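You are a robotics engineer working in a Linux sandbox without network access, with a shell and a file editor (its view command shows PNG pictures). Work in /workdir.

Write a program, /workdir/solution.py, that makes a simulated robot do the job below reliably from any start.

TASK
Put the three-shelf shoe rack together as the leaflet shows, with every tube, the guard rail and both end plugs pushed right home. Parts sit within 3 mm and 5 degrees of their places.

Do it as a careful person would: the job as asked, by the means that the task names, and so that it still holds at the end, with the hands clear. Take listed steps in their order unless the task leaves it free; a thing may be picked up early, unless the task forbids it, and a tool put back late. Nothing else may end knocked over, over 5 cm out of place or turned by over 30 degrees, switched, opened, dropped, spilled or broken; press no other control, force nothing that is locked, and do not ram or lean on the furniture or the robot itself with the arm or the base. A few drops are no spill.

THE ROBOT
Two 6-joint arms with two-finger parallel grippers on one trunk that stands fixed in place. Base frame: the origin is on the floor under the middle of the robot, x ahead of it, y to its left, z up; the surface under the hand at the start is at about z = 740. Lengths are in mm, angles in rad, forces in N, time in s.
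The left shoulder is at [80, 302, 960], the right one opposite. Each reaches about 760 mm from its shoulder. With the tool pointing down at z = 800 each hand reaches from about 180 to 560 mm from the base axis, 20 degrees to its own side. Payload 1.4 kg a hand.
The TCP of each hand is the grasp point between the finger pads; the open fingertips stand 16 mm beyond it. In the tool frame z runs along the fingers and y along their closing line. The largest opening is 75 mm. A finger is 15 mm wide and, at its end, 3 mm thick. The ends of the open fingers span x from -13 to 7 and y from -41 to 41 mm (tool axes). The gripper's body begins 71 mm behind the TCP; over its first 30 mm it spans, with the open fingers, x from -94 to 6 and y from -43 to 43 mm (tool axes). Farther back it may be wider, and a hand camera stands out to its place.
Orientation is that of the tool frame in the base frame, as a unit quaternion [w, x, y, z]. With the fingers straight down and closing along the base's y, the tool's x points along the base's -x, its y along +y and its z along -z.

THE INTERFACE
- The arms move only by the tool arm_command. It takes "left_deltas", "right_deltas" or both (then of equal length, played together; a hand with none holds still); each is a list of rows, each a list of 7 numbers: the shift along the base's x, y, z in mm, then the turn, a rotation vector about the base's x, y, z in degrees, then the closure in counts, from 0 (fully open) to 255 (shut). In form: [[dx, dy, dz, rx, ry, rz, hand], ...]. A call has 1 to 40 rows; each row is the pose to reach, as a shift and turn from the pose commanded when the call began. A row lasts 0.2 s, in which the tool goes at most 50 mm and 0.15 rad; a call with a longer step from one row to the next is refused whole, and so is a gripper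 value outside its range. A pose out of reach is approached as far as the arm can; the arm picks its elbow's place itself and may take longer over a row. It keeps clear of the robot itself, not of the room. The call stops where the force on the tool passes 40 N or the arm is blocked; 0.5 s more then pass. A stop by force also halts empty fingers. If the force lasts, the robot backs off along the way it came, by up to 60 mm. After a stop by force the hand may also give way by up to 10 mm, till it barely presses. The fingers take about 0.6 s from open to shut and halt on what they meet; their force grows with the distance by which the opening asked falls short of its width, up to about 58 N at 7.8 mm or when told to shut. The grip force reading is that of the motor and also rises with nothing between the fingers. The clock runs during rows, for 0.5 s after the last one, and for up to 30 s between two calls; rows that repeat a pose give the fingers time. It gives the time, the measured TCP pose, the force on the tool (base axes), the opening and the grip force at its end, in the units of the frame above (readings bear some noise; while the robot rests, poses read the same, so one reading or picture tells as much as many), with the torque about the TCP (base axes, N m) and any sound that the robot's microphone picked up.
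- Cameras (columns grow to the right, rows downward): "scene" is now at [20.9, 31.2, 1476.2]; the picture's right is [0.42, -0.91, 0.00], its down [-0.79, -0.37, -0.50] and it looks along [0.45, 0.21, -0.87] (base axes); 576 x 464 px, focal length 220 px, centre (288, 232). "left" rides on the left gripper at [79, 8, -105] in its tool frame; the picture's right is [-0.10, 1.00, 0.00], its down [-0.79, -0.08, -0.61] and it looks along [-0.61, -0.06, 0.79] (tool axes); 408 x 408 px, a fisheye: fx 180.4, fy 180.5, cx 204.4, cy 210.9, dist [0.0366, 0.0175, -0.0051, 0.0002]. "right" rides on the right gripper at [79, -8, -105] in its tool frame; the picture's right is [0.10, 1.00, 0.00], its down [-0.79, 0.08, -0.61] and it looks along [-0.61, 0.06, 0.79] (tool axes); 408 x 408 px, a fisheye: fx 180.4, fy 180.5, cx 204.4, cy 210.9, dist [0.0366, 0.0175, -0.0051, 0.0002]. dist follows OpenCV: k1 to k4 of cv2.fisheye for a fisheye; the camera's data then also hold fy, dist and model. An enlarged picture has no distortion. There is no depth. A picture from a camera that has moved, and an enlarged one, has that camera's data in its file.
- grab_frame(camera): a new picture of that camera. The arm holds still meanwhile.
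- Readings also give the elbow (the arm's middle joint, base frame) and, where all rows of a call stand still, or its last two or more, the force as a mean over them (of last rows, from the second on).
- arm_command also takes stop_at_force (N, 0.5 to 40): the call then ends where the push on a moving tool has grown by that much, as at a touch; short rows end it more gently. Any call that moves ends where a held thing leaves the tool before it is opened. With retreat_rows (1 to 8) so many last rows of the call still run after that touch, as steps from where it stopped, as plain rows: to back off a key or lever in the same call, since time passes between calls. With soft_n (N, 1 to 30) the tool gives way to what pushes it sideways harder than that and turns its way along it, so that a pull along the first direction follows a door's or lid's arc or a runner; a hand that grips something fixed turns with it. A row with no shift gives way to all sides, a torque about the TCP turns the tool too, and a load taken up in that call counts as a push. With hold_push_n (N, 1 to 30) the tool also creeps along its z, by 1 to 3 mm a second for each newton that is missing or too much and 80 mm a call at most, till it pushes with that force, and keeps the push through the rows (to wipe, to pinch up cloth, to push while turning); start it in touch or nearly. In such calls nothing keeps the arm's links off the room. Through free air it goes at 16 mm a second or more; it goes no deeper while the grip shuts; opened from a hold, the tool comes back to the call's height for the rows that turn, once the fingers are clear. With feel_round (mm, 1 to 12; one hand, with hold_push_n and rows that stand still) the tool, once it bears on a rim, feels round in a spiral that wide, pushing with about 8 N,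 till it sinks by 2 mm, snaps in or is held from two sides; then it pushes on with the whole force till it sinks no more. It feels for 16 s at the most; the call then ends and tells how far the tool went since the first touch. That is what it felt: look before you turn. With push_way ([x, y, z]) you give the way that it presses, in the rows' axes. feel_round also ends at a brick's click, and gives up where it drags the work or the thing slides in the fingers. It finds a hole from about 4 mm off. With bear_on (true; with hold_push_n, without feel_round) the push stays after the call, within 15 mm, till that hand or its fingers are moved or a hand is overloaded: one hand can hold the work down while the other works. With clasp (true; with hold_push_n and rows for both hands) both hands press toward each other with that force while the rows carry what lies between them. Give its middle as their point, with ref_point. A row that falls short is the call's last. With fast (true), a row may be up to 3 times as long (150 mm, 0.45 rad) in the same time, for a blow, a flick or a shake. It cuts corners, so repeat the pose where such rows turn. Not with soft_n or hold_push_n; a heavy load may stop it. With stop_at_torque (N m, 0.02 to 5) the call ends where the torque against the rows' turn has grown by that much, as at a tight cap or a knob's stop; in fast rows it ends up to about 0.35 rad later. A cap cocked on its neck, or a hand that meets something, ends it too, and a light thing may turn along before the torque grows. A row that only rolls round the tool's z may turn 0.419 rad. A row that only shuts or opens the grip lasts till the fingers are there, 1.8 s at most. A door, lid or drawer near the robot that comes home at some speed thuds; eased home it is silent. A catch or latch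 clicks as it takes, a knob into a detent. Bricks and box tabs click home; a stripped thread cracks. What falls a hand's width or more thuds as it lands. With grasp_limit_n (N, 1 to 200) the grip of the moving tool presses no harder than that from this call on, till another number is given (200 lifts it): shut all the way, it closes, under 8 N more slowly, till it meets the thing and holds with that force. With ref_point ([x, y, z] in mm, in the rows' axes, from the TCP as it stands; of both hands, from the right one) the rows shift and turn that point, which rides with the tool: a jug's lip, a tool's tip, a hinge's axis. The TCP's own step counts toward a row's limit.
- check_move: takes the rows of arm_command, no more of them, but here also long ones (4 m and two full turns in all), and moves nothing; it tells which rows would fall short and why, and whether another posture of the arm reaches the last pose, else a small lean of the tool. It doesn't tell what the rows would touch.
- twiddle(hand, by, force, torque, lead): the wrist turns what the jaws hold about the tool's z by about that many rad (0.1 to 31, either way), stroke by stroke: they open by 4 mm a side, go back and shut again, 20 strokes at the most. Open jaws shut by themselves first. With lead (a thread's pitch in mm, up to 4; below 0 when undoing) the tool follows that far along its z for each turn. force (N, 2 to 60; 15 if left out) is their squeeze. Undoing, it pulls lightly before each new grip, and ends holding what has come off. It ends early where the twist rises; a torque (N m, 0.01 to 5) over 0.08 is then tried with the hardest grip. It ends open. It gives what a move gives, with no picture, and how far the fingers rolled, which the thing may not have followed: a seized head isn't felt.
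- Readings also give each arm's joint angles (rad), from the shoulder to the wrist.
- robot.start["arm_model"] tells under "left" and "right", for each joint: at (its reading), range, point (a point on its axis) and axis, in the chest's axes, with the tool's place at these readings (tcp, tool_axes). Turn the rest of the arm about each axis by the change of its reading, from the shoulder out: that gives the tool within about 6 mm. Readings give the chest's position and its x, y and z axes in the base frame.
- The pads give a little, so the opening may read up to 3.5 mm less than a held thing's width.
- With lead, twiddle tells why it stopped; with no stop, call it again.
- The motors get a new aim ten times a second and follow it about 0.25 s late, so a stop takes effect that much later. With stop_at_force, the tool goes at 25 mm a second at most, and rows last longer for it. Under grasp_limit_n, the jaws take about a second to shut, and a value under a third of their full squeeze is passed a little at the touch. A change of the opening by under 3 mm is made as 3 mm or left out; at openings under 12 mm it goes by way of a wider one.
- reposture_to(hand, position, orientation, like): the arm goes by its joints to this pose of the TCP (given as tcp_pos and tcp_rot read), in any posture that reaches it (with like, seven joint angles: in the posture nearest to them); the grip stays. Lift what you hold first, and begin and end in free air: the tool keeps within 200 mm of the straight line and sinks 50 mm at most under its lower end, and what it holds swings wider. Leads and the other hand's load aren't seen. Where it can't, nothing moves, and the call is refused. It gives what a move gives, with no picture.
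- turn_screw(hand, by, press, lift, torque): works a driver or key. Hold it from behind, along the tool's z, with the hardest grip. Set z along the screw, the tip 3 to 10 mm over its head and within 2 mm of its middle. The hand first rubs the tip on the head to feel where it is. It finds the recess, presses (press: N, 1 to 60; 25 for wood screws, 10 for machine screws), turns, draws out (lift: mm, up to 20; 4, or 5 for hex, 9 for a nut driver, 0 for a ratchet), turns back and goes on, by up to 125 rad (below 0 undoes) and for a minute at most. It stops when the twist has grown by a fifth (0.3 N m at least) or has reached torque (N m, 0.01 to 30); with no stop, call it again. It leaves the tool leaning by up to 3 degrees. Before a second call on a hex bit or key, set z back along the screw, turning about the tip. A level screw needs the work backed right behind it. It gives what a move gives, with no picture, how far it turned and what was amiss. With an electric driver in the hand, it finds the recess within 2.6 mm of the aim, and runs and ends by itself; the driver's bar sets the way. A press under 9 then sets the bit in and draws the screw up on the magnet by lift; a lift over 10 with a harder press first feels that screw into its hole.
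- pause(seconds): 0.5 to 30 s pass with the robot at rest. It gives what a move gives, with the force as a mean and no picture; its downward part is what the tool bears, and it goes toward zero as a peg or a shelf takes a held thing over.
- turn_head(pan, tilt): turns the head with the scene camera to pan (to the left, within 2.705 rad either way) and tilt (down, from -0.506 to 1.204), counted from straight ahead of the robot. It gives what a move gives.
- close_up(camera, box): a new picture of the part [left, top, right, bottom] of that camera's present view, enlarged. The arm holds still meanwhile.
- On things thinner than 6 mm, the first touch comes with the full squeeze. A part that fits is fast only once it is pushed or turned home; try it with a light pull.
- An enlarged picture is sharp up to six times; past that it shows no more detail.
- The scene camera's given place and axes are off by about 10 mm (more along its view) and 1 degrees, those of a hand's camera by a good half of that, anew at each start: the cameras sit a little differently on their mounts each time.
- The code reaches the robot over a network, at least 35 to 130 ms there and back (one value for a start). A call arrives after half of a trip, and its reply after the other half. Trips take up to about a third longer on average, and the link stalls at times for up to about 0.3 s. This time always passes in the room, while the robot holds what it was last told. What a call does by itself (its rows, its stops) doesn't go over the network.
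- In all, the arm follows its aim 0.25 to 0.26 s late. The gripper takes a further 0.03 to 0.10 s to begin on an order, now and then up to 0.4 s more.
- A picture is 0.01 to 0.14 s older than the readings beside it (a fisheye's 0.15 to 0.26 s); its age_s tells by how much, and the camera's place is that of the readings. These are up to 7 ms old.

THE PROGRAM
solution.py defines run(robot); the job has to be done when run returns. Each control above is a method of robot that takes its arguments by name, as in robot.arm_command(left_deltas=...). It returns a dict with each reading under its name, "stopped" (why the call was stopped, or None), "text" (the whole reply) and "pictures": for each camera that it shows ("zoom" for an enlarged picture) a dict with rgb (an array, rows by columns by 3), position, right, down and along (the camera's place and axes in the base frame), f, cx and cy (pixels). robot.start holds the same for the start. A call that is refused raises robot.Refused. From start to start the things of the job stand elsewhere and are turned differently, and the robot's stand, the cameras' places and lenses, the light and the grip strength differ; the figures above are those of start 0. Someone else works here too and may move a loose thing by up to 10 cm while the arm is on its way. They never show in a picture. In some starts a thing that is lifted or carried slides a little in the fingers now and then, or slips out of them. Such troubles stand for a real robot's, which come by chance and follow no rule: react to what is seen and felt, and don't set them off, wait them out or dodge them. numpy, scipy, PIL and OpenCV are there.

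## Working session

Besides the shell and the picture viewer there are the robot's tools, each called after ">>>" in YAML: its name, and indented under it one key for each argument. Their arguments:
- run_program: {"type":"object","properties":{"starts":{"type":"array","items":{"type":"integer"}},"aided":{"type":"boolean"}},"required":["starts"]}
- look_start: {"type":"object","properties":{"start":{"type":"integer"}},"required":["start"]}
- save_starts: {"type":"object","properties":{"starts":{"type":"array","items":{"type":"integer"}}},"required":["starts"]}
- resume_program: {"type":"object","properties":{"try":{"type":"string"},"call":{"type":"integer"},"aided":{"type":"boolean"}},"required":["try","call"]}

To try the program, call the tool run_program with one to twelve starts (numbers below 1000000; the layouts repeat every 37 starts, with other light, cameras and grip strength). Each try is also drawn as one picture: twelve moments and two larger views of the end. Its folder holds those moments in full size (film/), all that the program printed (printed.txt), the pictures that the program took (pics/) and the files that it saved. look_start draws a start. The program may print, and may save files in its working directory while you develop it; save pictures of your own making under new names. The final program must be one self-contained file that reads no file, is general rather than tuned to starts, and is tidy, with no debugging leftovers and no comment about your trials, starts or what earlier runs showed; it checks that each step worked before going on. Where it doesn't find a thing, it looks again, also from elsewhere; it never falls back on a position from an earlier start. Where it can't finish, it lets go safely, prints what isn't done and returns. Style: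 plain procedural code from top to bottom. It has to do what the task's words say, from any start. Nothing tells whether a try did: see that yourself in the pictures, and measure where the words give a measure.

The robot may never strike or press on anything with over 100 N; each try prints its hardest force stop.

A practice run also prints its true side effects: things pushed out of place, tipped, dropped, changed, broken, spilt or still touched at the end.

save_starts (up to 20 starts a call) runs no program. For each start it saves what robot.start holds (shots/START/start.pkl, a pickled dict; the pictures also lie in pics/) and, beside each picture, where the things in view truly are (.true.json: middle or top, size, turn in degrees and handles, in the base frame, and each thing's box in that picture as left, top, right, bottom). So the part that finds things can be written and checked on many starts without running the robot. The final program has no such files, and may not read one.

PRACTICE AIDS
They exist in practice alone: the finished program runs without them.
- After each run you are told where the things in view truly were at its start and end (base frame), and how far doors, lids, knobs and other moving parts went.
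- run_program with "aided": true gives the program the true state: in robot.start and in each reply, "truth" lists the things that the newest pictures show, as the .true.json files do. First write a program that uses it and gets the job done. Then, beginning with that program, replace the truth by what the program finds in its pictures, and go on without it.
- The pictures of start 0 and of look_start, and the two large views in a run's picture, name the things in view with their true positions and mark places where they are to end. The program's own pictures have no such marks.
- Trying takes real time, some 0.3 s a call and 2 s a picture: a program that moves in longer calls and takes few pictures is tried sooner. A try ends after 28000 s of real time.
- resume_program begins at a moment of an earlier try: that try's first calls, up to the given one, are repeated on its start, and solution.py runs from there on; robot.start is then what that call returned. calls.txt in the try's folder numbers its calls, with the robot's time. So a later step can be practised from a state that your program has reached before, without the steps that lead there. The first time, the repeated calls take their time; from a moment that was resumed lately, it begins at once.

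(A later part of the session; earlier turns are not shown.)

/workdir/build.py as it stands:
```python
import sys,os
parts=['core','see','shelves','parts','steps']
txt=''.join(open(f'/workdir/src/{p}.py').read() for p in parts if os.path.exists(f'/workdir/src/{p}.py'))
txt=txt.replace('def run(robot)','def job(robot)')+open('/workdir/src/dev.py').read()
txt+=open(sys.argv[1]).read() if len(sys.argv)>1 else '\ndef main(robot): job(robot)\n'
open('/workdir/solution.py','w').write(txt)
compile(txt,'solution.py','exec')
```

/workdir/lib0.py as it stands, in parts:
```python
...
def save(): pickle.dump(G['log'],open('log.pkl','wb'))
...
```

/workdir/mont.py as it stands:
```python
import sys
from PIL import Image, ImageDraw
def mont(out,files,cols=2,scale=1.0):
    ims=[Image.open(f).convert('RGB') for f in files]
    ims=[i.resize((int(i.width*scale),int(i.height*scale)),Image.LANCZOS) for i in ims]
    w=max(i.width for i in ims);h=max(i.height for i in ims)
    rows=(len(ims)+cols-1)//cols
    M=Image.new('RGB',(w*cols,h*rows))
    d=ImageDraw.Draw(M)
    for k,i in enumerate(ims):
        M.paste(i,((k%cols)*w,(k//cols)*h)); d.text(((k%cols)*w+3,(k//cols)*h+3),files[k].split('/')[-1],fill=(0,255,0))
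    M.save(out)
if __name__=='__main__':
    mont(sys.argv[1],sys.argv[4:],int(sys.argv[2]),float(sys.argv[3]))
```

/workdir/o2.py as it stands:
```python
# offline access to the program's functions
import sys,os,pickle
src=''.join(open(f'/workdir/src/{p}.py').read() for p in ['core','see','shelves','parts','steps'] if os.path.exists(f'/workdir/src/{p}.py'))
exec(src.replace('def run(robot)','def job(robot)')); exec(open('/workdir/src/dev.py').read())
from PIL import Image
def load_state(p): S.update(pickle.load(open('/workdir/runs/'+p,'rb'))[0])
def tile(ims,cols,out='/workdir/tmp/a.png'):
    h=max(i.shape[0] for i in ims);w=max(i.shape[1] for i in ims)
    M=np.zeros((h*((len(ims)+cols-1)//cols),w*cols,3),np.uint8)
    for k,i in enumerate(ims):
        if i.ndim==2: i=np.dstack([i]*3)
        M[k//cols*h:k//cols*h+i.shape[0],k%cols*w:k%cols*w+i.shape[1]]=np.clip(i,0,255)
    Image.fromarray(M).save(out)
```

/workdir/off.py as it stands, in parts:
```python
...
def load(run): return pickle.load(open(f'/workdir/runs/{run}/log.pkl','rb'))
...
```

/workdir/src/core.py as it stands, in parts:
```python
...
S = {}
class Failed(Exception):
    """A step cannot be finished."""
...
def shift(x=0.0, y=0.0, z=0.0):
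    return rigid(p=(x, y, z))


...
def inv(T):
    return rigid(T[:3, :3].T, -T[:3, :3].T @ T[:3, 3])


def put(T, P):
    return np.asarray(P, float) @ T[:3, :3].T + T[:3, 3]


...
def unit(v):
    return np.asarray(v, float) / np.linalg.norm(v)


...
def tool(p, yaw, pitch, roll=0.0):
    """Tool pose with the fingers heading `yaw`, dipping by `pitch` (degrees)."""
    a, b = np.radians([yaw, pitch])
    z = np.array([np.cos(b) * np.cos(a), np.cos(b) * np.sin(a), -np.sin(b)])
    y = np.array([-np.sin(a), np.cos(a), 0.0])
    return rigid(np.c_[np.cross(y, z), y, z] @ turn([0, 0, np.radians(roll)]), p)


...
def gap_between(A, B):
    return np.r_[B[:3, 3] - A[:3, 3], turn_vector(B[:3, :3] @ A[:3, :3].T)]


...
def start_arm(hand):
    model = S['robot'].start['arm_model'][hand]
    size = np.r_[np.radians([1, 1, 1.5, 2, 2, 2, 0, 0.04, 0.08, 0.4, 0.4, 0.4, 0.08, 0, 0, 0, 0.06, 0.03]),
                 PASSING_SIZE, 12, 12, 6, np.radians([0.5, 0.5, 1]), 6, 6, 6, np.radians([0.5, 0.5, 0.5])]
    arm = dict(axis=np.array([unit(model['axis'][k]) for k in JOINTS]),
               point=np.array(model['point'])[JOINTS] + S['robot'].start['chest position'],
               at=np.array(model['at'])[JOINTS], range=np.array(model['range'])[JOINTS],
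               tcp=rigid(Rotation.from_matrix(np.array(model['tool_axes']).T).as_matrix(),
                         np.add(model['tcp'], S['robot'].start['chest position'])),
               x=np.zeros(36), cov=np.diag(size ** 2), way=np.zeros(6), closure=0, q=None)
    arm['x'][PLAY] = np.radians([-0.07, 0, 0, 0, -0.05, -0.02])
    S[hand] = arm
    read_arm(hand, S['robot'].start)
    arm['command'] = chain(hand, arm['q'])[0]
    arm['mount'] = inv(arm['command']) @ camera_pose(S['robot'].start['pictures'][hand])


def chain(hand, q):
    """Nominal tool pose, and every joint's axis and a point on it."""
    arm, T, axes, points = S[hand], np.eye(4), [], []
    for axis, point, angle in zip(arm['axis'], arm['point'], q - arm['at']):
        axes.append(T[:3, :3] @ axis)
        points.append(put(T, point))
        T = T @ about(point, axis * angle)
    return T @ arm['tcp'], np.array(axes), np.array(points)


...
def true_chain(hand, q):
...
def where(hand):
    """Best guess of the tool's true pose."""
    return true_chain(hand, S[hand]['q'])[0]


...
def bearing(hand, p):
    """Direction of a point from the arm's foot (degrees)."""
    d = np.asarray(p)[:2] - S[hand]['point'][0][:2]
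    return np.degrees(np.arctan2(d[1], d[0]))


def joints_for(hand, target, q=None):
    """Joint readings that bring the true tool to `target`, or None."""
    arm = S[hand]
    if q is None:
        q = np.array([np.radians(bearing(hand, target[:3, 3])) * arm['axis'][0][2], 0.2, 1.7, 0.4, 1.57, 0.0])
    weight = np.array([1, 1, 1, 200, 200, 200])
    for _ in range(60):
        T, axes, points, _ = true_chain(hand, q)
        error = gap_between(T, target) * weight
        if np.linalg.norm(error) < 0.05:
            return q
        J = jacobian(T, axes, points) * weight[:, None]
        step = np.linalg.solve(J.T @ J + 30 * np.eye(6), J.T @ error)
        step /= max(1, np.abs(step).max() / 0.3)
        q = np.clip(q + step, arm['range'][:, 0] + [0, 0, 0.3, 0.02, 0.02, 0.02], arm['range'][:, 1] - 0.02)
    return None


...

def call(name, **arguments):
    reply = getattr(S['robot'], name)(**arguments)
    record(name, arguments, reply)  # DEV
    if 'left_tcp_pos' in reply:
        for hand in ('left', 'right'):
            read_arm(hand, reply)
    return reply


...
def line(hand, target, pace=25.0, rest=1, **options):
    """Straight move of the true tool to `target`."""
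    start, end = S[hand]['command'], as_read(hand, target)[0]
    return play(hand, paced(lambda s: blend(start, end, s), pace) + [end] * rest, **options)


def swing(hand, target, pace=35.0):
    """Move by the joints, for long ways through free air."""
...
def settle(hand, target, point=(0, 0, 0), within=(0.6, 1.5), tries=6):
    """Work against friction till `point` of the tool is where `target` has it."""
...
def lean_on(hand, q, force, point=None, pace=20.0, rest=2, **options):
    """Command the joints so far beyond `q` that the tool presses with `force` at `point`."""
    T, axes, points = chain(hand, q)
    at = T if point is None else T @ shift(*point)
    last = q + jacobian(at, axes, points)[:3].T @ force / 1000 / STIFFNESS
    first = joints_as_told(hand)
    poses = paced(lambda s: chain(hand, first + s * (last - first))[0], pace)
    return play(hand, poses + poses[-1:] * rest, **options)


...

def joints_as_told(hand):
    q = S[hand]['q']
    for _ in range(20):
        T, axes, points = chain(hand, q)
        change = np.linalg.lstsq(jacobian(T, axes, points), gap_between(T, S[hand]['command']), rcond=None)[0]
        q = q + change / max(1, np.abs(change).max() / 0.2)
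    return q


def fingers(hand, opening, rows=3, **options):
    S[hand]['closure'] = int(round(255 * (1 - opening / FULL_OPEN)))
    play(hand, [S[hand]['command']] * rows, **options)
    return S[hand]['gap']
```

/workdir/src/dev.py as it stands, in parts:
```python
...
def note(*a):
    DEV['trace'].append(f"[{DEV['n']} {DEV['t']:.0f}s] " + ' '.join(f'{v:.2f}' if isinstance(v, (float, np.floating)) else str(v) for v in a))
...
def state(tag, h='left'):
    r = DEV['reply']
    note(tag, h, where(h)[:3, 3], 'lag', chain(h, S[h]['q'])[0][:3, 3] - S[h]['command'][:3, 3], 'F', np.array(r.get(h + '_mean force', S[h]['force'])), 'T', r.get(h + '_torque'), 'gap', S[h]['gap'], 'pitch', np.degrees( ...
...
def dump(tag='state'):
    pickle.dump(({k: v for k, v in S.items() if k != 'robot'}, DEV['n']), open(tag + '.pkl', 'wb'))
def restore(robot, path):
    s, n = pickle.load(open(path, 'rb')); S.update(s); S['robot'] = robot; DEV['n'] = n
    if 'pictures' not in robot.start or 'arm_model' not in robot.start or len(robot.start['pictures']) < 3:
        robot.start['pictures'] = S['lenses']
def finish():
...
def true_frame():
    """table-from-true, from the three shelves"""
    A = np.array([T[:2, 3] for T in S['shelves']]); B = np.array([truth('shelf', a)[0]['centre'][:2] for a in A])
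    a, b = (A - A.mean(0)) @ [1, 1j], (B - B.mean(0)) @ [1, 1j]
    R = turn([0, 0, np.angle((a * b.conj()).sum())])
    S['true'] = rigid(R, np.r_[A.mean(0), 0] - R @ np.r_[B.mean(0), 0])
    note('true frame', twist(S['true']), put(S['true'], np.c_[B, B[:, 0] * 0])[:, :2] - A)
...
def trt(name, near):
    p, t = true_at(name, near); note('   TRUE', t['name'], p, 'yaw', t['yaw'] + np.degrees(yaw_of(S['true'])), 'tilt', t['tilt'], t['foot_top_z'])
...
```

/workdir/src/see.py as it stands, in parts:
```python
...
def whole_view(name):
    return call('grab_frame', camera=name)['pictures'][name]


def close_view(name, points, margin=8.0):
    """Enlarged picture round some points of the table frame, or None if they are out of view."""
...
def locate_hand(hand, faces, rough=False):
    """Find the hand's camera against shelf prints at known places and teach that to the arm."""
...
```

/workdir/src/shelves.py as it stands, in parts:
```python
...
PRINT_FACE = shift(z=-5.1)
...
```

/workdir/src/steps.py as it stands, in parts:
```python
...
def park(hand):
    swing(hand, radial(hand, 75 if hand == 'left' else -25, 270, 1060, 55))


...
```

View /workdir/tmp/a.png

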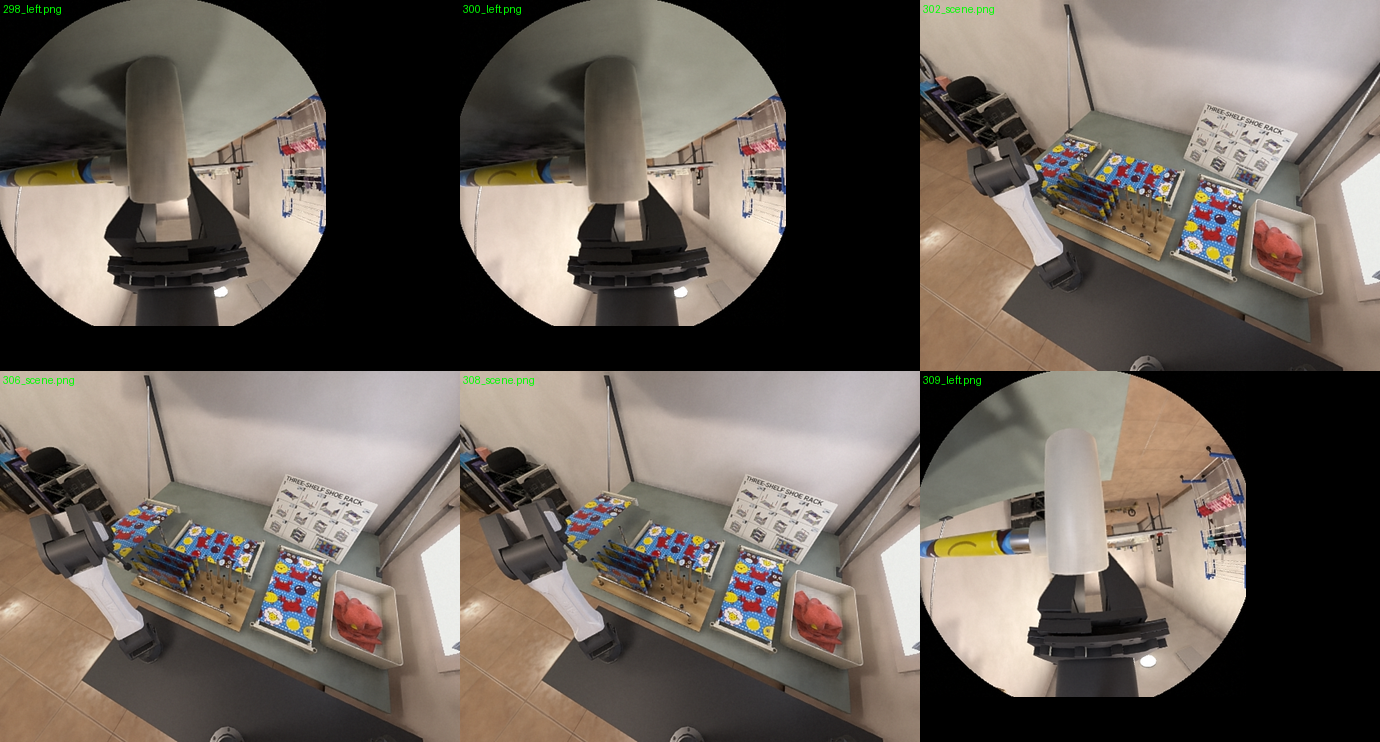

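```bash
cd /workdir
cat > e10.py <<'E'
def main(robot):
    restore(robot, '/workdir/runs/009_start1/ready.pkl')
    whole_view('scene'); true_frame()
    R, M, L = S['shelves']; faces = [M @ PRINT_FACE, L @ PRINT_FACE]
    t = lambda *P: put(S['true'], np.array(P, float))
    close_view('scene', t([359, 138, 916], [415, 294, 916], [359, 294, 916], [415, 138, 916]), 15)
    close_view('scene', t([309, 138, 751], [415, 294, 776], [271, 294, 751], [415, 138, 776]), 15)
    close_view('scene', t([309, 343, 751], [309, 587, 751], [309, 587, 873], [420, 343, 873], [420, 587, 873]), 10)
    close_view('scene', t([271, 128, 751], [271, 128, 833], [309, 260, 778]), 15)
    close_view('scene', t([800, 60, 760], [800, -150, 760], [850, 60, 900], [850, -150, 900]), 15)
    h = 'left'
    swing(h, tool([520, 300, 1050], 0, 45)); line(h, tool([600, 330, 900], 20, 30, 0)); whole_view('scene')
    close_view('scene', put(where(h), [[0, 0, 20], [90, 0, -120], [-90, 0, -240], [0, 0, -280]]), 30)
    swing('right', tool([480, -60, 940], 70, 40)); whole_view('right')
    close_view('right', put(where(h), [[0, 0, 20], [90, 0, -120], [-90, 0, -240], [0, 0, -280]]), 30)
    dump('side')
    line(h, tool([520, 300, 1050], 0, 45)); park(h)
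    line('right', tool([540, 100, 940], 100, 45)); whole_view('right'); close_view('right', t([420, 343, 751], [420, 587, 751], [420, 587, 873], [420, 343, 873]), 10)
E
python3 build.py e10.py
```

```text
(no output)
```

>>> resume_program:
  try: "009_start1"
  call: 58
  aided: true

```text
start 1: the program ran to its end; ended at 98 s after 15 calls; force stops 0; side effects: none; picture: runs/020_start1/film.png
truly, at the start (base frame, mm): printed rack shelf middle [595.0, 340.0, 759.0], turned -90.0 degrees; printed rack shelf middle [500.0, 750.0, 759.0], turned 0.0 degrees; printed rack shelf middle [500.0, -70.0, 759.0], turned 0.0 degrees; upright rack tube middle [359.0, 294.0, 833.0], turned -90.0 degrees; upright rack tube middle [359.0, 243.0, 833.0], turned -90.0 degrees; upright rack tube middle [359.0, 191.0, 833.0], turned -90.0 degrees; upright rack tube middle [359.0, 138.0, 833.0], turned -90.0 degrees; upright rack tube middle [415.0, 294.0, 833.0], turned -90.0 degrees; upright rack tube middle [415.0, 242.0, 833.0], turned -90.0 degrees; upright rack tube middle [415.0, 191.0, 833.0], turned -90.0 degrees; upright rack tube middle [415.0, 138.0, 833.0], turned -90.0 degrees; stiff rack panel middle [309.0, 465.0, 812.0], turned -90.0 degrees; stiff rack panel middle [346.0, 465.0, 812.0], turned -90.0 degrees; stiff rack panel middle [383.0, 465.0, 812.0], turned -90.0 degrees; stiff rack panel middle [420.0, 465.0, 812.0], turned -90.0 degrees; rack end plug middle [309.0, 260.0, 766.0], turned -90.0 degrees
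truly, at the end (base frame, mm): printed rack shelf middle [595.0, 340.0, 759.0], turned -90.0 degrees; printed rack shelf middle [500.0, 750.0, 759.0], turned 0.0 degrees; printed rack shelf middle [500.0, -70.0, 759.0], turned 0.0 degrees; upright rack tube middle [359.0, 294.0, 833.0], turned -90.0 degrees; upright rack tube middle [359.0, 243.0, 833.0], turned -90.0 degrees; upright rack tube middle [359.0, 191.0, 833.0], turned -90.0 degrees; upright rack tube middle [359.0, 138.0, 833.0], turned -90.0 degrees; upright rack tube middle [415.0, 294.0, 833.0], turned -90.0 degrees; upright rack tube middle [415.0, 242.0, 833.0], turned -90.0 degrees; upright rack tube middle [415.0, 191.0, 833.0], turned -90.0 degrees; upright rack tube middle [415.0, 138.0, 833.0], turned -90.0 degrees; stiff rack panel middle [309.0, 465.0, 812.0], turned -90.0 degrees; stiff rack panel middle [346.0, 465.0, 812.0], turned -90.0 degrees; stiff rack panel middle [383.0, 465.0, 812.0], turned -90.0 degrees; stiff rack panel middle [420.0, 465.0, 812.0], turned -90.0 degrees; rack end plug middle [309.0, 260.0, 766.0], turned -90.0 degrees
 File "solution.py", line 852, in main
    line('right', tool([540, 100, 940], 100, 45)); whole_view('right'); close_view('right', t([420, 343, 751], [420, 587, 751], [420, 587, 873], [420, 343, 873]), 10)
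    ~~~~^^^^^^^^^^^^^^^^^^^^^^^^^^^^^^^^^^^^^^^^^
  File "solution.py", line 266, in line
    start, end = S[hand]['command'], as_read(hand, target)[0]
                                     ~~~~~~~^^^^^^^^^^^^^^
  File "solution.py", line 220, in as_read
    raise Failed(f'the {hand} hand cannot reach {np.round(target[:3, 3])}')
<run_path>.Failed: the right hand cannot reach [540. 100. 940.]
```

```bash
cd /workdir && grep -v 'see_shelf' runs/020_start1/trace.txt | cut -c1-150| tail -5;  cd runs/020_start1/pics; ls *.png | tr '\n' ' '; python3 /workdir/mont.py /workdir/tmp/a.png 3 1 $(ls *zoom.png | sed -n '1,6p')
```

```text
                                     ~~~~~~~^^^^^^^^^^^^^^
  File "solution.py", line 220, in as_read
    raise Failed(f'the {hand} hand cannot reach {np.round(target[:3, 3])}')
<run_path>.Failed: the right hand cannot reach [540. 100. 940.]

071_scene.png 072_zoom.png 073_zoom.png 074_zoom.png 075_zoom.png 076_zoom.png 080_scene.png 081_zoom.png 083_right.png 084_zoom.png 
```

View /workdir/tmp/a.png

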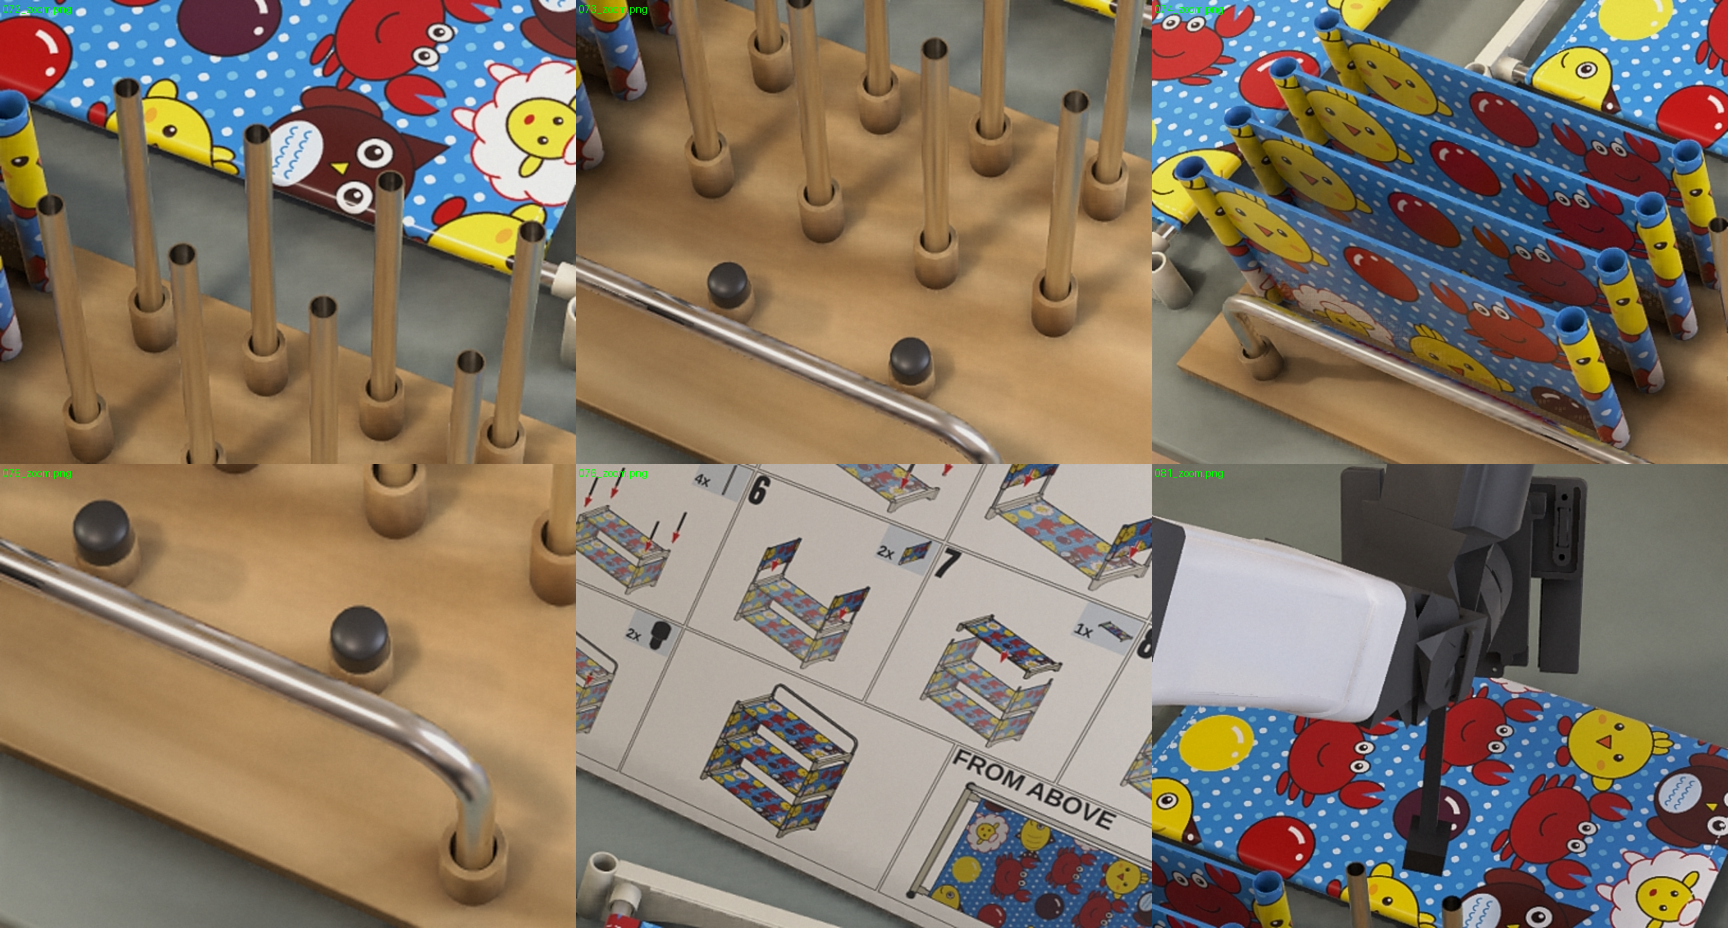

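```bash
cd /workdir && python3 -c "
import pickle; print(pickle.load(open('runs/020_start1/side.pkl','rb'))[1])"; cat > e10.py <<'E'
def main(robot):
    restore(robot, '/workdir/runs/020_start1/side.pkl')
    R, M, L = S['shelves']; faces = [M @ PRINT_FACE, L @ PRINT_FACE]
    t = lambda *P: put(S['true'], np.array(P, float))
    h = 'left'
    line(h, tool([600, 150, 950], -15, 30)); whole_view('right'); close_view('right', put(where(h), [[0, 0, 20], [90, 0, -120], [-90, 0, -240], [0, 0, -280]]), 30)
    line(h, tool([520, 300, 1050], 0, 45)); park(h)
    line('right', tool([520, 90, 930], 70, 40)); whole_view('right'); close_view('right', t([420, 343, 751], [420, 587, 751], [420, 587, 873], [420, 343, 873]), 10)
    park('right')
    # grip the front panel by its right sleeve
    fingers(h, 30)
    p = t([309, 351, 861])[0]; G = tool(p, 55, 40)
    swing(h, shift(z=130) @ G); locate_hand(h, faces[::-1]); line(h, shift(z=40) @ G); settle(h, shift(z=40) @ G); whole_view(h)
    line(h, G, 6); note(settle(h, G)); whole_view(h); trt('panel', p); note(fingers(h, 0)); whole_view(h); whole_view('scene'); trt('panel', p)
    G = where(h)
    for z in (10, 40, 150):
        line(h, shift(z=z) @ G, 8); state('up'); whole_view('scene'); trt('panel', p + [0, 114, z - 49])
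    whole_view(h); close_view('scene', t([309, 343, 751], [309, 587, 751], [309, 587, 873], [420, 343, 873], [420, 587, 873]), 10)
E
python3 build.py e10.py
```

```text
71
```

>>> resume_program:
  try: "020_start1"
  call: 71
  aided: true

```text
start 1: the program ran to its end; ended at 132 s after 31 calls; force stops 0; side effects: rack panel is still touched; picture: runs/021_start1/film.png
truly, at the start (base frame, mm): printed rack shelf middle [595.0, 340.0, 759.0], turned -90.0 degrees; printed rack shelf middle [500.0, 750.0, 759.0], turned 0.0 degrees; printed rack shelf middle [500.0, -70.0, 759.0], turned 0.0 degrees; upright rack tube middle [359.0, 294.0, 833.0], turned -90.0 degrees; upright rack tube middle [359.0, 243.0, 833.0], turned -90.0 degrees; upright rack tube middle [359.0, 191.0, 833.0], turned -90.0 degrees; upright rack tube middle [359.0, 138.0, 833.0], turned -90.0 degrees; upright rack tube middle [415.0, 294.0, 833.0], turned -90.0 degrees; upright rack tube middle [415.0, 242.0, 833.0], turned -90.0 degrees; upright rack tube middle [415.0, 191.0, 833.0], turned -90.0 degrees; upright rack tube middle [415.0, 138.0, 833.0], turned -90.0 degrees; stiff rack panel middle [309.0, 465.0, 812.0], turned -90.0 degrees; stiff rack panel middle [346.0, 465.0, 812.0], turned -90.0 degrees; stiff rack panel middle [383.0, 465.0, 812.0], turned -90.0 degrees; stiff rack panel middle [420.0, 465.0, 812.0], turned -90.0 degrees; rack end plug middle [309.0, 260.0, 766.0], turned -90.0 degrees
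truly, at the end (base frame, mm): printed rack shelf middle [595.0, 340.0, 759.0], turned -90.0 degrees; printed rack shelf middle [500.0, 750.0, 759.0], turned 0.0 degrees; printed rack shelf middle [500.0, -70.0, 759.0], turned 0.0 degrees; upright rack tube middle [359.0, 294.0, 833.0], turned -90.0 degrees; upright rack tube middle [359.0, 243.0, 833.0], turned -90.0 degrees; upright rack tube middle [359.0, 191.0, 833.0], turned -90.0 degrees; upright rack tube middle [359.0, 138.0, 833.0], turned -90.0 degrees; upright rack tube middle [415.0, 294.0, 833.0], turned -90.0 degrees; upright rack tube middle [415.0, 242.0, 833.0], turned -90.0 degrees; upright rack tube middle [415.0, 191.0, 833.0], turned -90.0 degrees; upright rack tube middle [415.0, 138.0, 833.0], turned -90.0 degrees; stiff rack panel middle [327.0, 463.0, 952.0], turned -99.0 degrees; stiff rack panel middle [353.0, 465.0, 813.0], turned -90.0 degrees; stiff rack panel middle [383.0, 465.0, 812.0], turned -90.0 degrees; stiff rack panel middle [420.0, 465.0, 812.0], turned -90.0 degrees; bent guard rail middle [271.0, 340.0, 792.0], turned -90.0 degrees
```

```bash
cd /workdir && grep -v 'see_shelf' runs/021_start1/trace.txt | cut -c1-150| tail -25;  cd runs/021_start1/pics; ls *.png | tr '\n' ' '; python3 /workdir/mont.py /workdir/tmp/a.png 4 0.85 $(ls *.png | grep -v scene | grep -v ^000 | sed -n '1,2p;4p;6,20p' | tail -20)
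```

```text
[84 114s] locate left 2 66 [-0.21 -0.68 -0.14 -0.   -0.01 -0.15]
[90 123s] [-0.2  -0.36 -1.31]
[91 123s]    TRUE stiff rack panel [297.7  472.26 812.  ] yaw -89.07 tilt 0 [751.0, 873.0]
[92 124s] 17.40
[94 124s]    TRUE stiff rack panel [298.68 473.28 812.  ] yaw -90.07 tilt 0 [751.0, 873.0]
[95 126s] up left [296.85 358.94 867.6 ] lag [-2.77  0.25 -4.48] F [-0.7 -3.1 -1.7] T [-0.1, 0.09, 1.0] gap 16.20 pitch 40.28
[96 126s]    TRUE stiff rack panel [296.68 473.25 815.  ] yaw -90.07 tilt 2 [751.0, 878.0]
[97 128s] up left [283.19 362.29 891.57] lag [-16.48   3.5  -10.51] F [-2.5 -0.6 -1.1] T [-0.11, 0.13, 0.45] gap 14.70 pitch 41.64
[98 128s]    TRUE stiff rack panel [290.65 475.15 834.  ] yaw -96.07 tilt 6 [766.0, 902.0]
[99 132s] up left [ 298.67  359.44 1009.7 ] lag [-0.79  0.21 -2.4 ] F [ 0.1  0.1 -1.4] T [0.0, 0.01, 0.01] gap 14.50 pitch 39.87
[100 132s]    TRUE stiff rack panel [315.73 470.55 952.  ] yaw -98.07 tilt 3 [884.0, 1020.0]
086_zoom.png 089_right.png 090_zoom.png 095_right.png 096_zoom.png 101_zoom.png 102_zoom.png 108_left.png 110_left.png 113_left.png 114_scene.png 116_scene.png 118_scene.png 120_scene.png 121_left.png 122_zoom.png 
```

View /workdir/tmp/a.png

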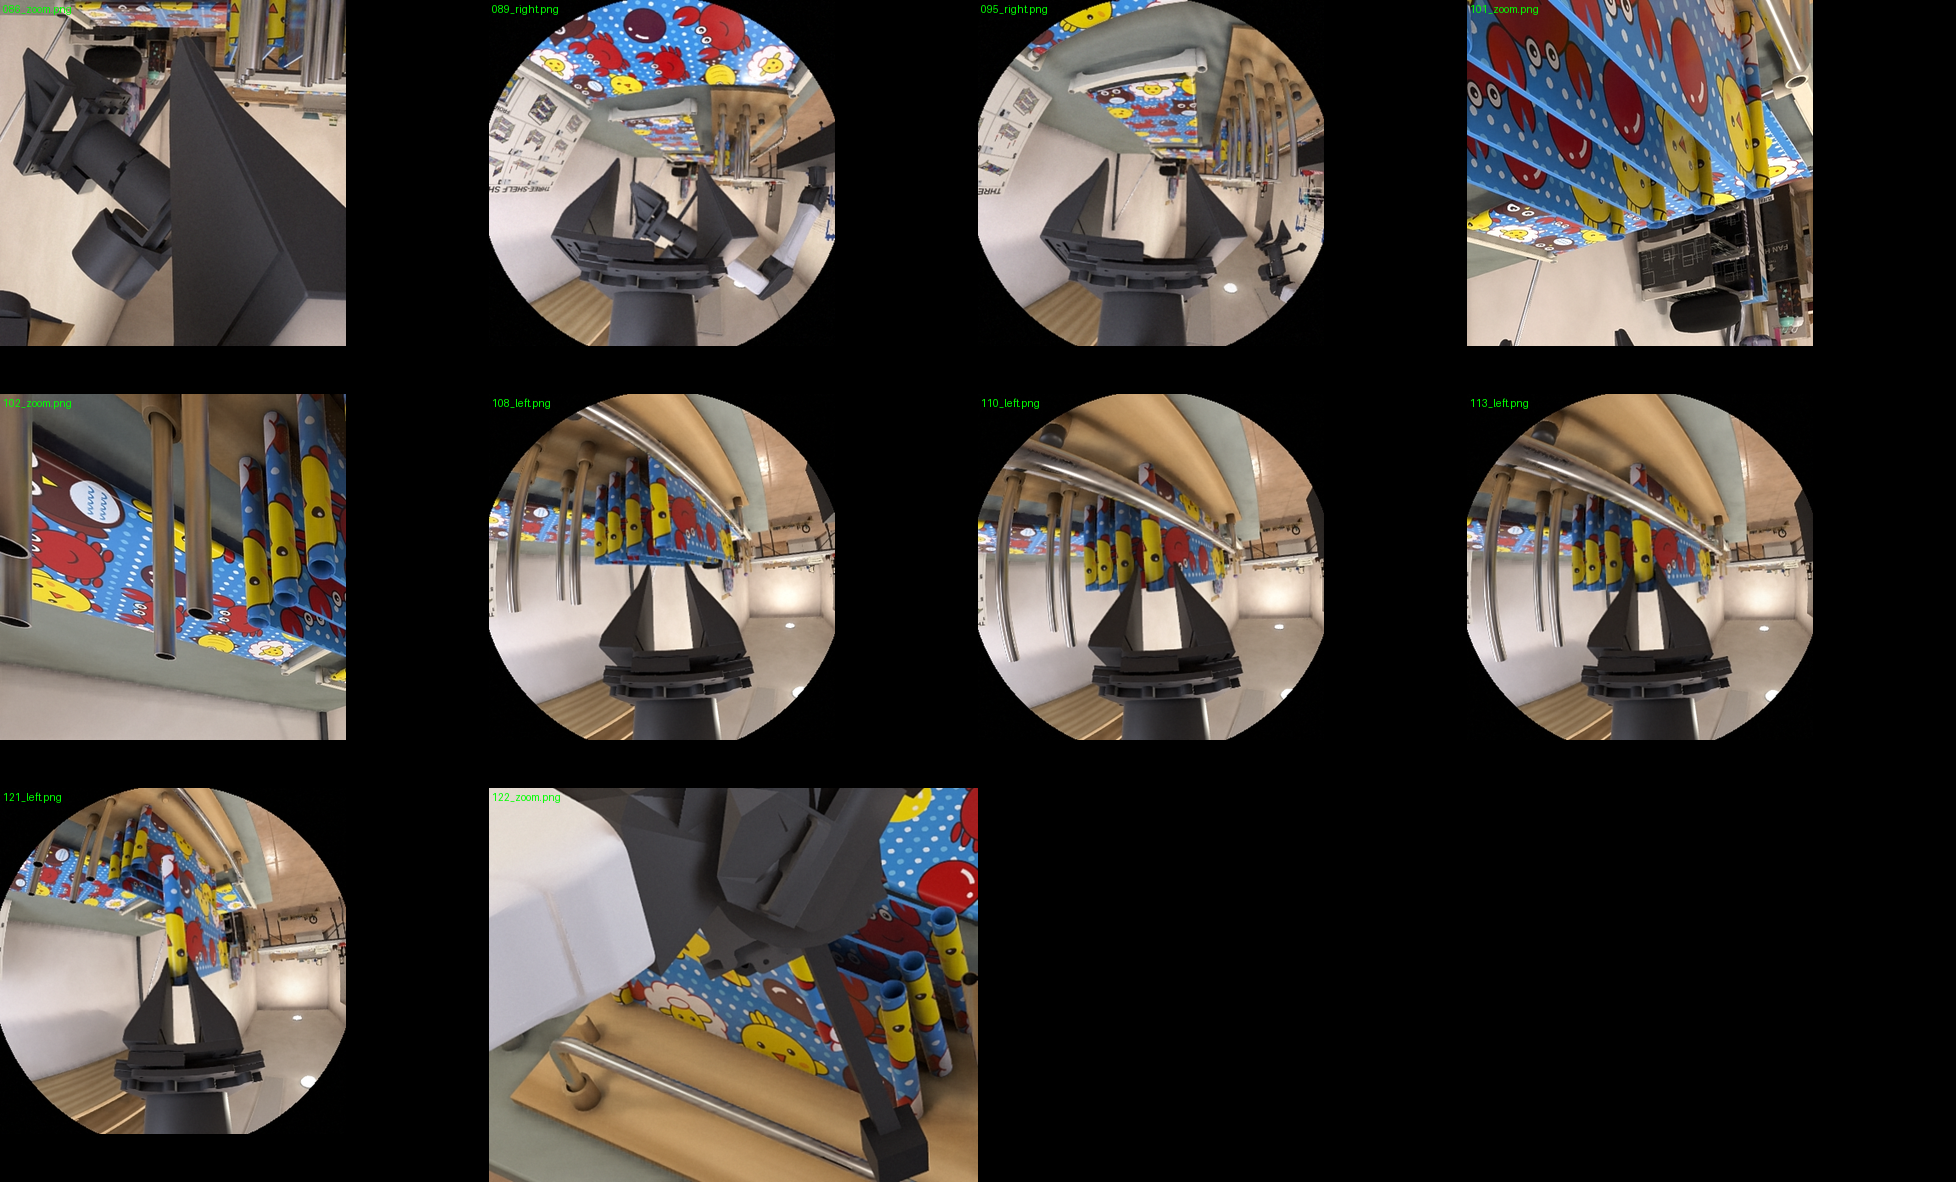

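```bash
cd /workdir && python3 - <<'E'
from PIL import Image
a=Image.open('runs/021_start1/pics/096_zoom.png').rotate(180)
b=Image.open('runs/020_start1/pics/076_zoom.png').crop((110,200,300,380)).resize((430,408),Image.LANCZOS)
c=Image.open('runs/021_start1/pics/090_zoom.png').rotate(180)
M=Image.new('RGB',(1246,408)); M.paste(a,(0,0)); M.paste(b,(408,0)); M.paste(c,(838,0)); M.save('tmp/a.png')
E
```

```text
(no output)
```

View /workdir/tmp/a.png

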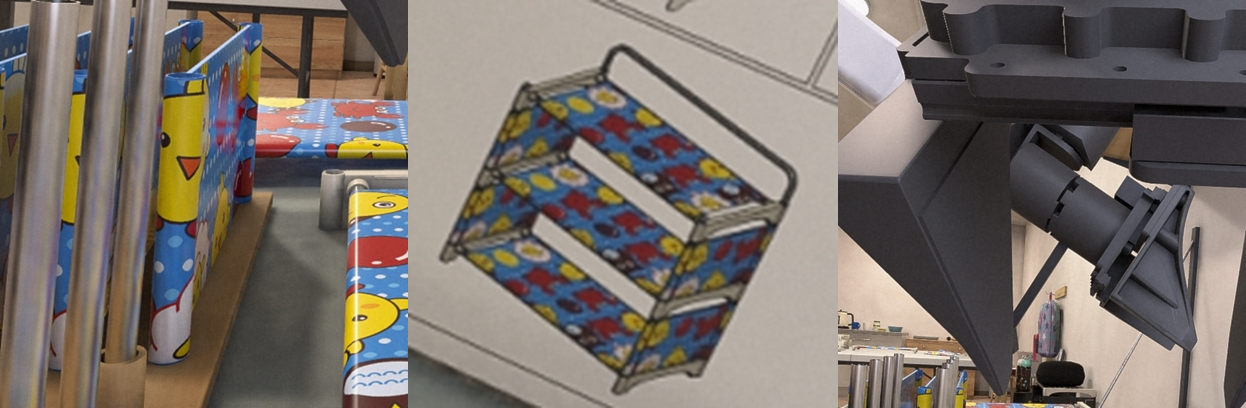

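```bash
cd /workdir
python3 - <<'E'
s=open('src/core.py').read()
a=s.index('def joints_for('); b=s.index('def call(')
s=s[:a]+'''def posture(hand, T):
    """Joint readings for a nominal tool pose, and how far they are from their limits (rad)."""
    arm = S[hand]
    upper, fore, link, hand_length, aside, shoulder_out, bend = arm['lengths']
    wrist = put(T, [-aside, 0, -hand_length])
    heading = np.radians(bearing(hand, wrist))
    out, across = np.array([np.cos(heading), np.sin(heading), 0]), np.array([-np.sin(heading), np.cos(heading), 0])
    z = T[:3, 2]
    dip = np.arctan2(-z[2], z @ out) + np.pi / 2
    reach = np.array([np.linalg.norm((wrist - arm['point'][0])[:2]) - shoulder_out, wrist[2] - arm['point'][1][2]])
    reach -= link * np.array([np.sin(dip), np.cos(dip)])
    cosine = (reach @ reach - upper ** 2 - fore ** 2) / (2 * upper * fore)
    elbow = np.arccos(np.clip(cosine, -1, 1))
    shoulder = np.arctan2(*reach) - np.arctan2(fore * np.sin(elbow), upper + fore * np.cos(elbow))
    roll = np.arctan2(across @ T[:3, 0], across @ T[:3, 1])
    q = np.array([heading * arm['axis'][0][2], shoulder, elbow + bend, dip - shoulder - elbow - bend,
                  np.arccos(-z @ across), roll * np.sign(arm['axis'][5] @ arm['tcp'][:3, 2]) * -1])
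    return q, min((q - arm['range'][:, 0]).min(), (arm['range'][:, 1] - q).min(), 1.3 * (0.97 - cosine))


def joints_for(hand, target):
    """Joint readings that bring the true tool to `target`, and their margin."""
    T = target
    for _ in range(4):
        q, margin = posture(hand, T)
        T = chain(hand, q)[0] @ inv(true_chain(hand, q)[0]) @ target
    return q, margin


def as_read(hand, target):
    q, margin = joints_for(hand, target)
    if margin < -0.03:
        raise Failed(f'the {hand} hand cannot reach {np.round(target[:3, 3])}')
    return chain(hand, q)[0], q


'''+s[b:]
a=s.index('def joints_as_told('); b=s.index('def fingers(')
s=s[:a]+s[b:]
s=s.replace('joints_as_told(hand)',"posture(hand, S[hand]['command'])[0]")
s=s.replace('''    S[hand] = arm
''','''    arm['lengths'] = arm_lengths(arm)
    S[hand] = arm
''')
s=s.replace('''def chain(hand, q):''','''def arm_lengths(arm):
    foot, shoulder, elbow, wrist, yaw_point, roll_point = arm['point']
    upper, fore = elbow - shoulder, wrist - elbow
    bend = arm['at'][2] - np.arccos(unit(upper) @ unit(fore))
    link = np.linalg.norm(np.cross(yaw_point - wrist, arm['axis'][4]))
    centre = put(inv(arm['tcp']), yaw_point + arm['axis'][4] * ((roll_point - yaw_point) @ arm['axis'][4]))
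    return np.linalg.norm(upper), np.linalg.norm(fore), link, -centre[2], -centre[0], np.linalg.norm((shoulder - foot)[:2]), bend


def chain(hand, q):''')
open('src/core.py','w').write(s)
E
cat > tmp/r.py <<'E'
exec(open('/workdir/o2.py').read())
load_state('009_start1/ready.pkl')
for h in ('left','right'):
    S[h]['lengths']=arm_lengths(S[h]); print(np.array(S[h]['lengths']))
    for q in ([0.3,0.5,1.2,0.3,1.0,0.7],[-0.5,0.2,1.9,-0.6,2.2,-1.7]):
        print(posture(h,chain(h,np.array(q))[0]), (posture(h,chain(h,np.array(q))[0])[0]-q)*1000)
    T=tool([500,200,1000],20,30,10); print(gap_between(true_chain(h,joints_for(h,T)[0])[0],T))
E
python3 tmp/r.py
```

```text
[263.95 252.2   74.05 166.25  43.94  20.01   0.24]
(array([ 0.3,  0.5,  1.2,  0.3,  1. , -0.7]), np.float64(0.5148442472972735)) [   -0.16     0.14     0.06    -0.27    -0.07 -1399.97]
(array([-0.5,  0.2,  1.9, -0.6,  2.2,  1.7]), np.float64(0.35951268622238564)) [  -0.11    0.01    0.14   -0.25   -0.05 3399.98]
[  2.38 -23.15  -9.79  -0.47  -0.17   0.29]
[263.97 252.26  74.05 166.25  44.02  20.04   0.24]
(array([ 0.3 ,  0.5 ,  1.2 ,  0.3 ,  2.14, -0.7 ]), np.float64(0.5155809896146025)) [    0.12    -0.34     0.39    -0.24  1141.45 -1400.01]
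(array([-0.5 ,  0.2 ,  1.9 , -0.6 ,  0.94,  1.7 ]), np.float64(0.35943901324536087)) [    0.13     0.03     0.17    -0.35 -1258.58  3400.05]
[ 99.03 -67.43   5.11   0.28   0.3   -1.41]
```

```bash
cd /workdir && python3 - <<'E'
s=open('src/core.py').read()
s=s.replace('''    roll = np.arctan2(across @ T[:3, 0], across @ T[:3, 1])
    q = np.array([heading * arm['axis'][0][2], shoulder, elbow + bend, dip - shoulder - elbow - bend,
                  np.arccos(-z @ across), roll * np.sign(arm['axis'][5] @ arm['tcp'][:3, 2]) * -1])
''','''    q = np.array([heading * arm['axis'][0][2], shoulder, elbow + bend, dip - shoulder - elbow - bend,
                  np.arccos(sense * z @ across), np.arctan2(-across @ T[:3, 0], across @ T[:3, 1]) * -1])
''').replace("np.arctan2(-across @ T[:3, 0], across @ T[:3, 1]) * -1","np.arctan2(-across @ T[:3, 0], across @ T[:3, 1])")
s=s.replace("shoulder_out, bend = arm['lengths']","shoulder_out, bend, sense = arm['lengths']")
s=s.replace('''    return np.linalg.norm(upper), np.linalg.norm(fore), link, -centre[2], -centre[0], np.linalg.norm((shoulder - foot)[:2]), bend
''','''    sense = np.sign(arm['axis'][4] @ np.cross(arm['axis'][3], arm['tcp'][:3, 2]))
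    return (np.linalg.norm(upper), np.linalg.norm(fore), link, -centre[2], -centre[0],
            np.linalg.norm((shoulder - foot)[:2]), bend, sense)
''')
open('src/core.py','w').write(s)
s=open('o2.py').read()
s=s.replace("def load_state(p): S.update(pickle.load(open('/workdir/runs/'+p,'rb'))[0])","""def load_state(p):
    S.update(pickle.load(open('/workdir/runs/'+p,'rb'))[0])
    for h in ('left','right'): S[h]['lengths']=arm_lengths(S[h])""")
open('o2.py','w').write(s)
s=open('src/dev.py').read()
s=s.replace("DEV['n'] = n\n","DEV['n'] = n\n    for h in ('left', 'right'): S[h]['lengths'] = arm_lengths(S[h])\n")
open('src/dev.py','w').write(s)
E
python3 tmp/r.py; cat > tmp/r.py <<'E'
exec(open('/workdir/o2.py').read())
load_state('009_start1/ready.pkl')
m=lambda T,h='left':posture(h,T)[1]
for dx in (-100,0,50):
  print('shift',dx)
  for d in (-40,0,40):
    print(' grip',d,'pick x=309,346,383,420 | place L1 L2')
    for p in (15,20,25,30,35,45,55):
        print('  ',p,np.round([m(tool([x+dx,465+d,863],90,p)) for x in (309,346,383,420)],2),np.round([min(m(tool([560+dx+d,y,z],0,p)) for y in (89,511)) for z in (1043,1210)],2))
E
python3 tmp/r.py
```

```text
[263.95 252.2   74.05 166.25  43.94  20.01   0.24  -1.  ]
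(array([0.3, 0.5, 1.2, 0.3, 1. , 0.7]), np.float64(0.5148442472972735)) [-0.16  0.14  0.06 -0.27 -0.07 -0.03]
(array([-0.5,  0.2,  1.9, -0.6,  2.2, -1.7]), np.float64(0.35951268622238564)) [-0.11  0.01  0.14 -0.25 -0.05  0.02]
[-0.01 -0.08 -0.    0.    0.   -0.  ]
[263.97 252.26  74.05 166.25  44.02  20.04   0.24   1.  ]
(array([ 0.3,  0.5,  1.2,  0.3,  1. , -0.7]), np.float64(0.5155809896146025)) [    0.12    -0.34     0.39    -0.24     0.14 -1400.01]
(array([-0.5,  0.2,  1.9, -0.6,  2.2,  1.7]), np.float64(0.35943901324536087)) [   0.13    0.03    0.17   -0.35    0.17 3400.05]
[-23.01  37.7  -15.26   0.91   0.33  -0.56]
shift -100
 grip -40 pick x=309,346,383,420 | place L1 L2
   15 [-0.07  0.02  0.09  0.14] [0.78 0.78]
   20 [0.18 0.24 0.28 0.31] [0.83 0.68]
   25 [0.31 0.4  0.4  0.4 ] [0.87 0.49]
   30 [0.3  0.43 0.49 0.49] [0.92 0.31]
   35 [0.31 0.43 0.57 0.58] [0.98 0.12]
   45 [0.34 0.46 0.6  0.7 ] [ 0.77 -0.24]
   55 [0.4  0.51 0.64 0.79] [ 0.52 -0.59]
 grip 0 pick x=309,346,383,420 | place L1 L2
   15 [0.13 0.24 0.24 0.23] [0.86 0.74]
   20 [0.15 0.3  0.33 0.33] [0.9  0.56]
   25 [0.18 0.32 0.42 0.42] [0.94 0.37]
   30 [0.21 0.35 0.5  0.51] [0.98 0.17]
   35 [0.25 0.38 0.52 0.61] [ 1.03 -0.02]
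   45 [0.33 0.45 0.59 0.73] [ 0.77 -0.41]
   55 [0.42 0.54 0.67 0.81] [ 0.49 -0.79]
 grip 40 pick x=309,346,383,420 | place L1 L2
   15 [0.01 0.16 0.32 0.3 ] [0.93 0.6 ]
   20 [0.07 0.22 0.37 0.39] [0.96 0.41]
   25 [0.12 0.27 0.42 0.48] [1.   0.21]
   30 [0.18 0.32 0.47 0.57] [1.04 0.01]
   35 [0.24 0.37 0.51 0.66] [ 0.93 -0.2 ]
   45 [0.36 0.48 0.61 0.75] [ 0.6  -0.61]
   55 [0.48 0.59 0.72 0.85] [ 0.25 -1.02]
shift 0
 grip -40 pick x=309,346,383,420 | place L1 L2
   15 [0.13 0.17 0.21 0.24] [0.96 0.51]
   20 [0.3  0.32 0.32 0.32] [0.99 0.32]
   25 [0.4 0.4 0.4 0.4] [1.02 0.12]
   30 [0.49 0.49 0.49 0.49] [ 0.99 -0.09]
   35 [0.58 0.57 0.56 0.56] [ 0.83 -0.3 ]
   45 [0.7  0.68 0.66 0.64] [ 0.49 -0.72]
   55 [0.74 0.76 0.73 0.71] [ 0.12 -1.15]
 grip 0 pick x=309,346,383,420 | place L1 L2
   15 [0.23 0.23 0.23 0.23] [1.01 0.32]
   20 [0.33 0.32 0.32 0.32] [1.04 0.12]
   25 [0.42 0.42 0.41 0.41] [ 0.93 -0.09]
   30 [0.51 0.51 0.5  0.5 ] [ 0.77 -0.3 ]
   35 [0.61 0.6  0.6  0.59] [ 0.6  -0.52]
   45 [0.69 0.79 0.78 0.77] [ 0.23 -0.97]
   55 [0.76 0.91 0.87 0.82] [-0.16 -1.43]
 grip 40 pick x=309,346,383,420 | place L1 L2
   15 [0.31 0.29 0.28 0.27] [0.99 0.1 ]
   20 [0.39 0.38 0.36 0.35] [ 0.85 -0.11]
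   25 [0.48 0.46 0.45 0.44] [ 0.69 -0.32]
   30 [0.57 0.55 0.54 0.53] [ 0.52 -0.55]
   35 [0.62 0.64 0.63 0.62] [ 0.34 -0.78]
   45 [0.71 0.82 0.81 0.8 ] [-0.05 -1.26]
   55 [0.81 0.96 0.95 0.87] [-0.47 -1.74]
shift 50
 grip -40 pick x=309,346,383,420 | place L1 L2
   15 [0.19 0.22 0.23 0.23] [1.03 0.27]
   20 [0.32 0.32 0.32 0.32] [1.03 0.07]
   25 [0.4 0.4 0.4 0.4] [ 0.87 -0.14]
   30 [0.49 0.49 0.49 0.49] [ 0.71 -0.36]
   35 [0.57 0.56 0.55 0.55] [ 0.54 -0.58]
   45 [0.67 0.65 0.63 0.62] [ 0.17 -1.04]
   55 [0.75 0.72 0.7  0.64] [-0.23 -1.51]
 grip 0 pick x=309,346,383,420 | place L1 L2
   15 [0.23 0.23 0.23 0.23] [0.93 0.04]
   20 [0.32 0.32 0.32 0.32] [ 0.79 -0.17]
   25 [0.41 0.41 0.41 0.41] [ 0.63 -0.39]
   30 [0.51 0.5  0.5  0.5 ] [ 0.46 -0.61]
   35 [0.6  0.59 0.59 0.59] [ 0.27 -0.85]
   45 [0.78 0.78 0.77 0.75] [-0.13 -1.33]
   55 [0.9  0.86 0.79 0.7 ] [-0.55 -1.82]
 grip 40 pick x=309,346,383,420 | place L1 L2
   15 [0.28 0.27 0.27 0.26] [ 0.67 -0.23]
   20 [0.37 0.36 0.35 0.35] [ 0.52 -0.44]
   25 [0.46 0.45 0.44 0.43] [ 0.35 -0.66]
   30 [0.55 0.54 0.53 0.52] [ 0.17 -0.9 ]
   35 [0.64 0.63 0.62 0.61] [-0.03 -1.14]
   45 [0.82 0.81 0.8  0.79] [-0.45 -1.65]
   55 [0.99 0.92 0.84 0.74] [-0.9  -2.17]
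```

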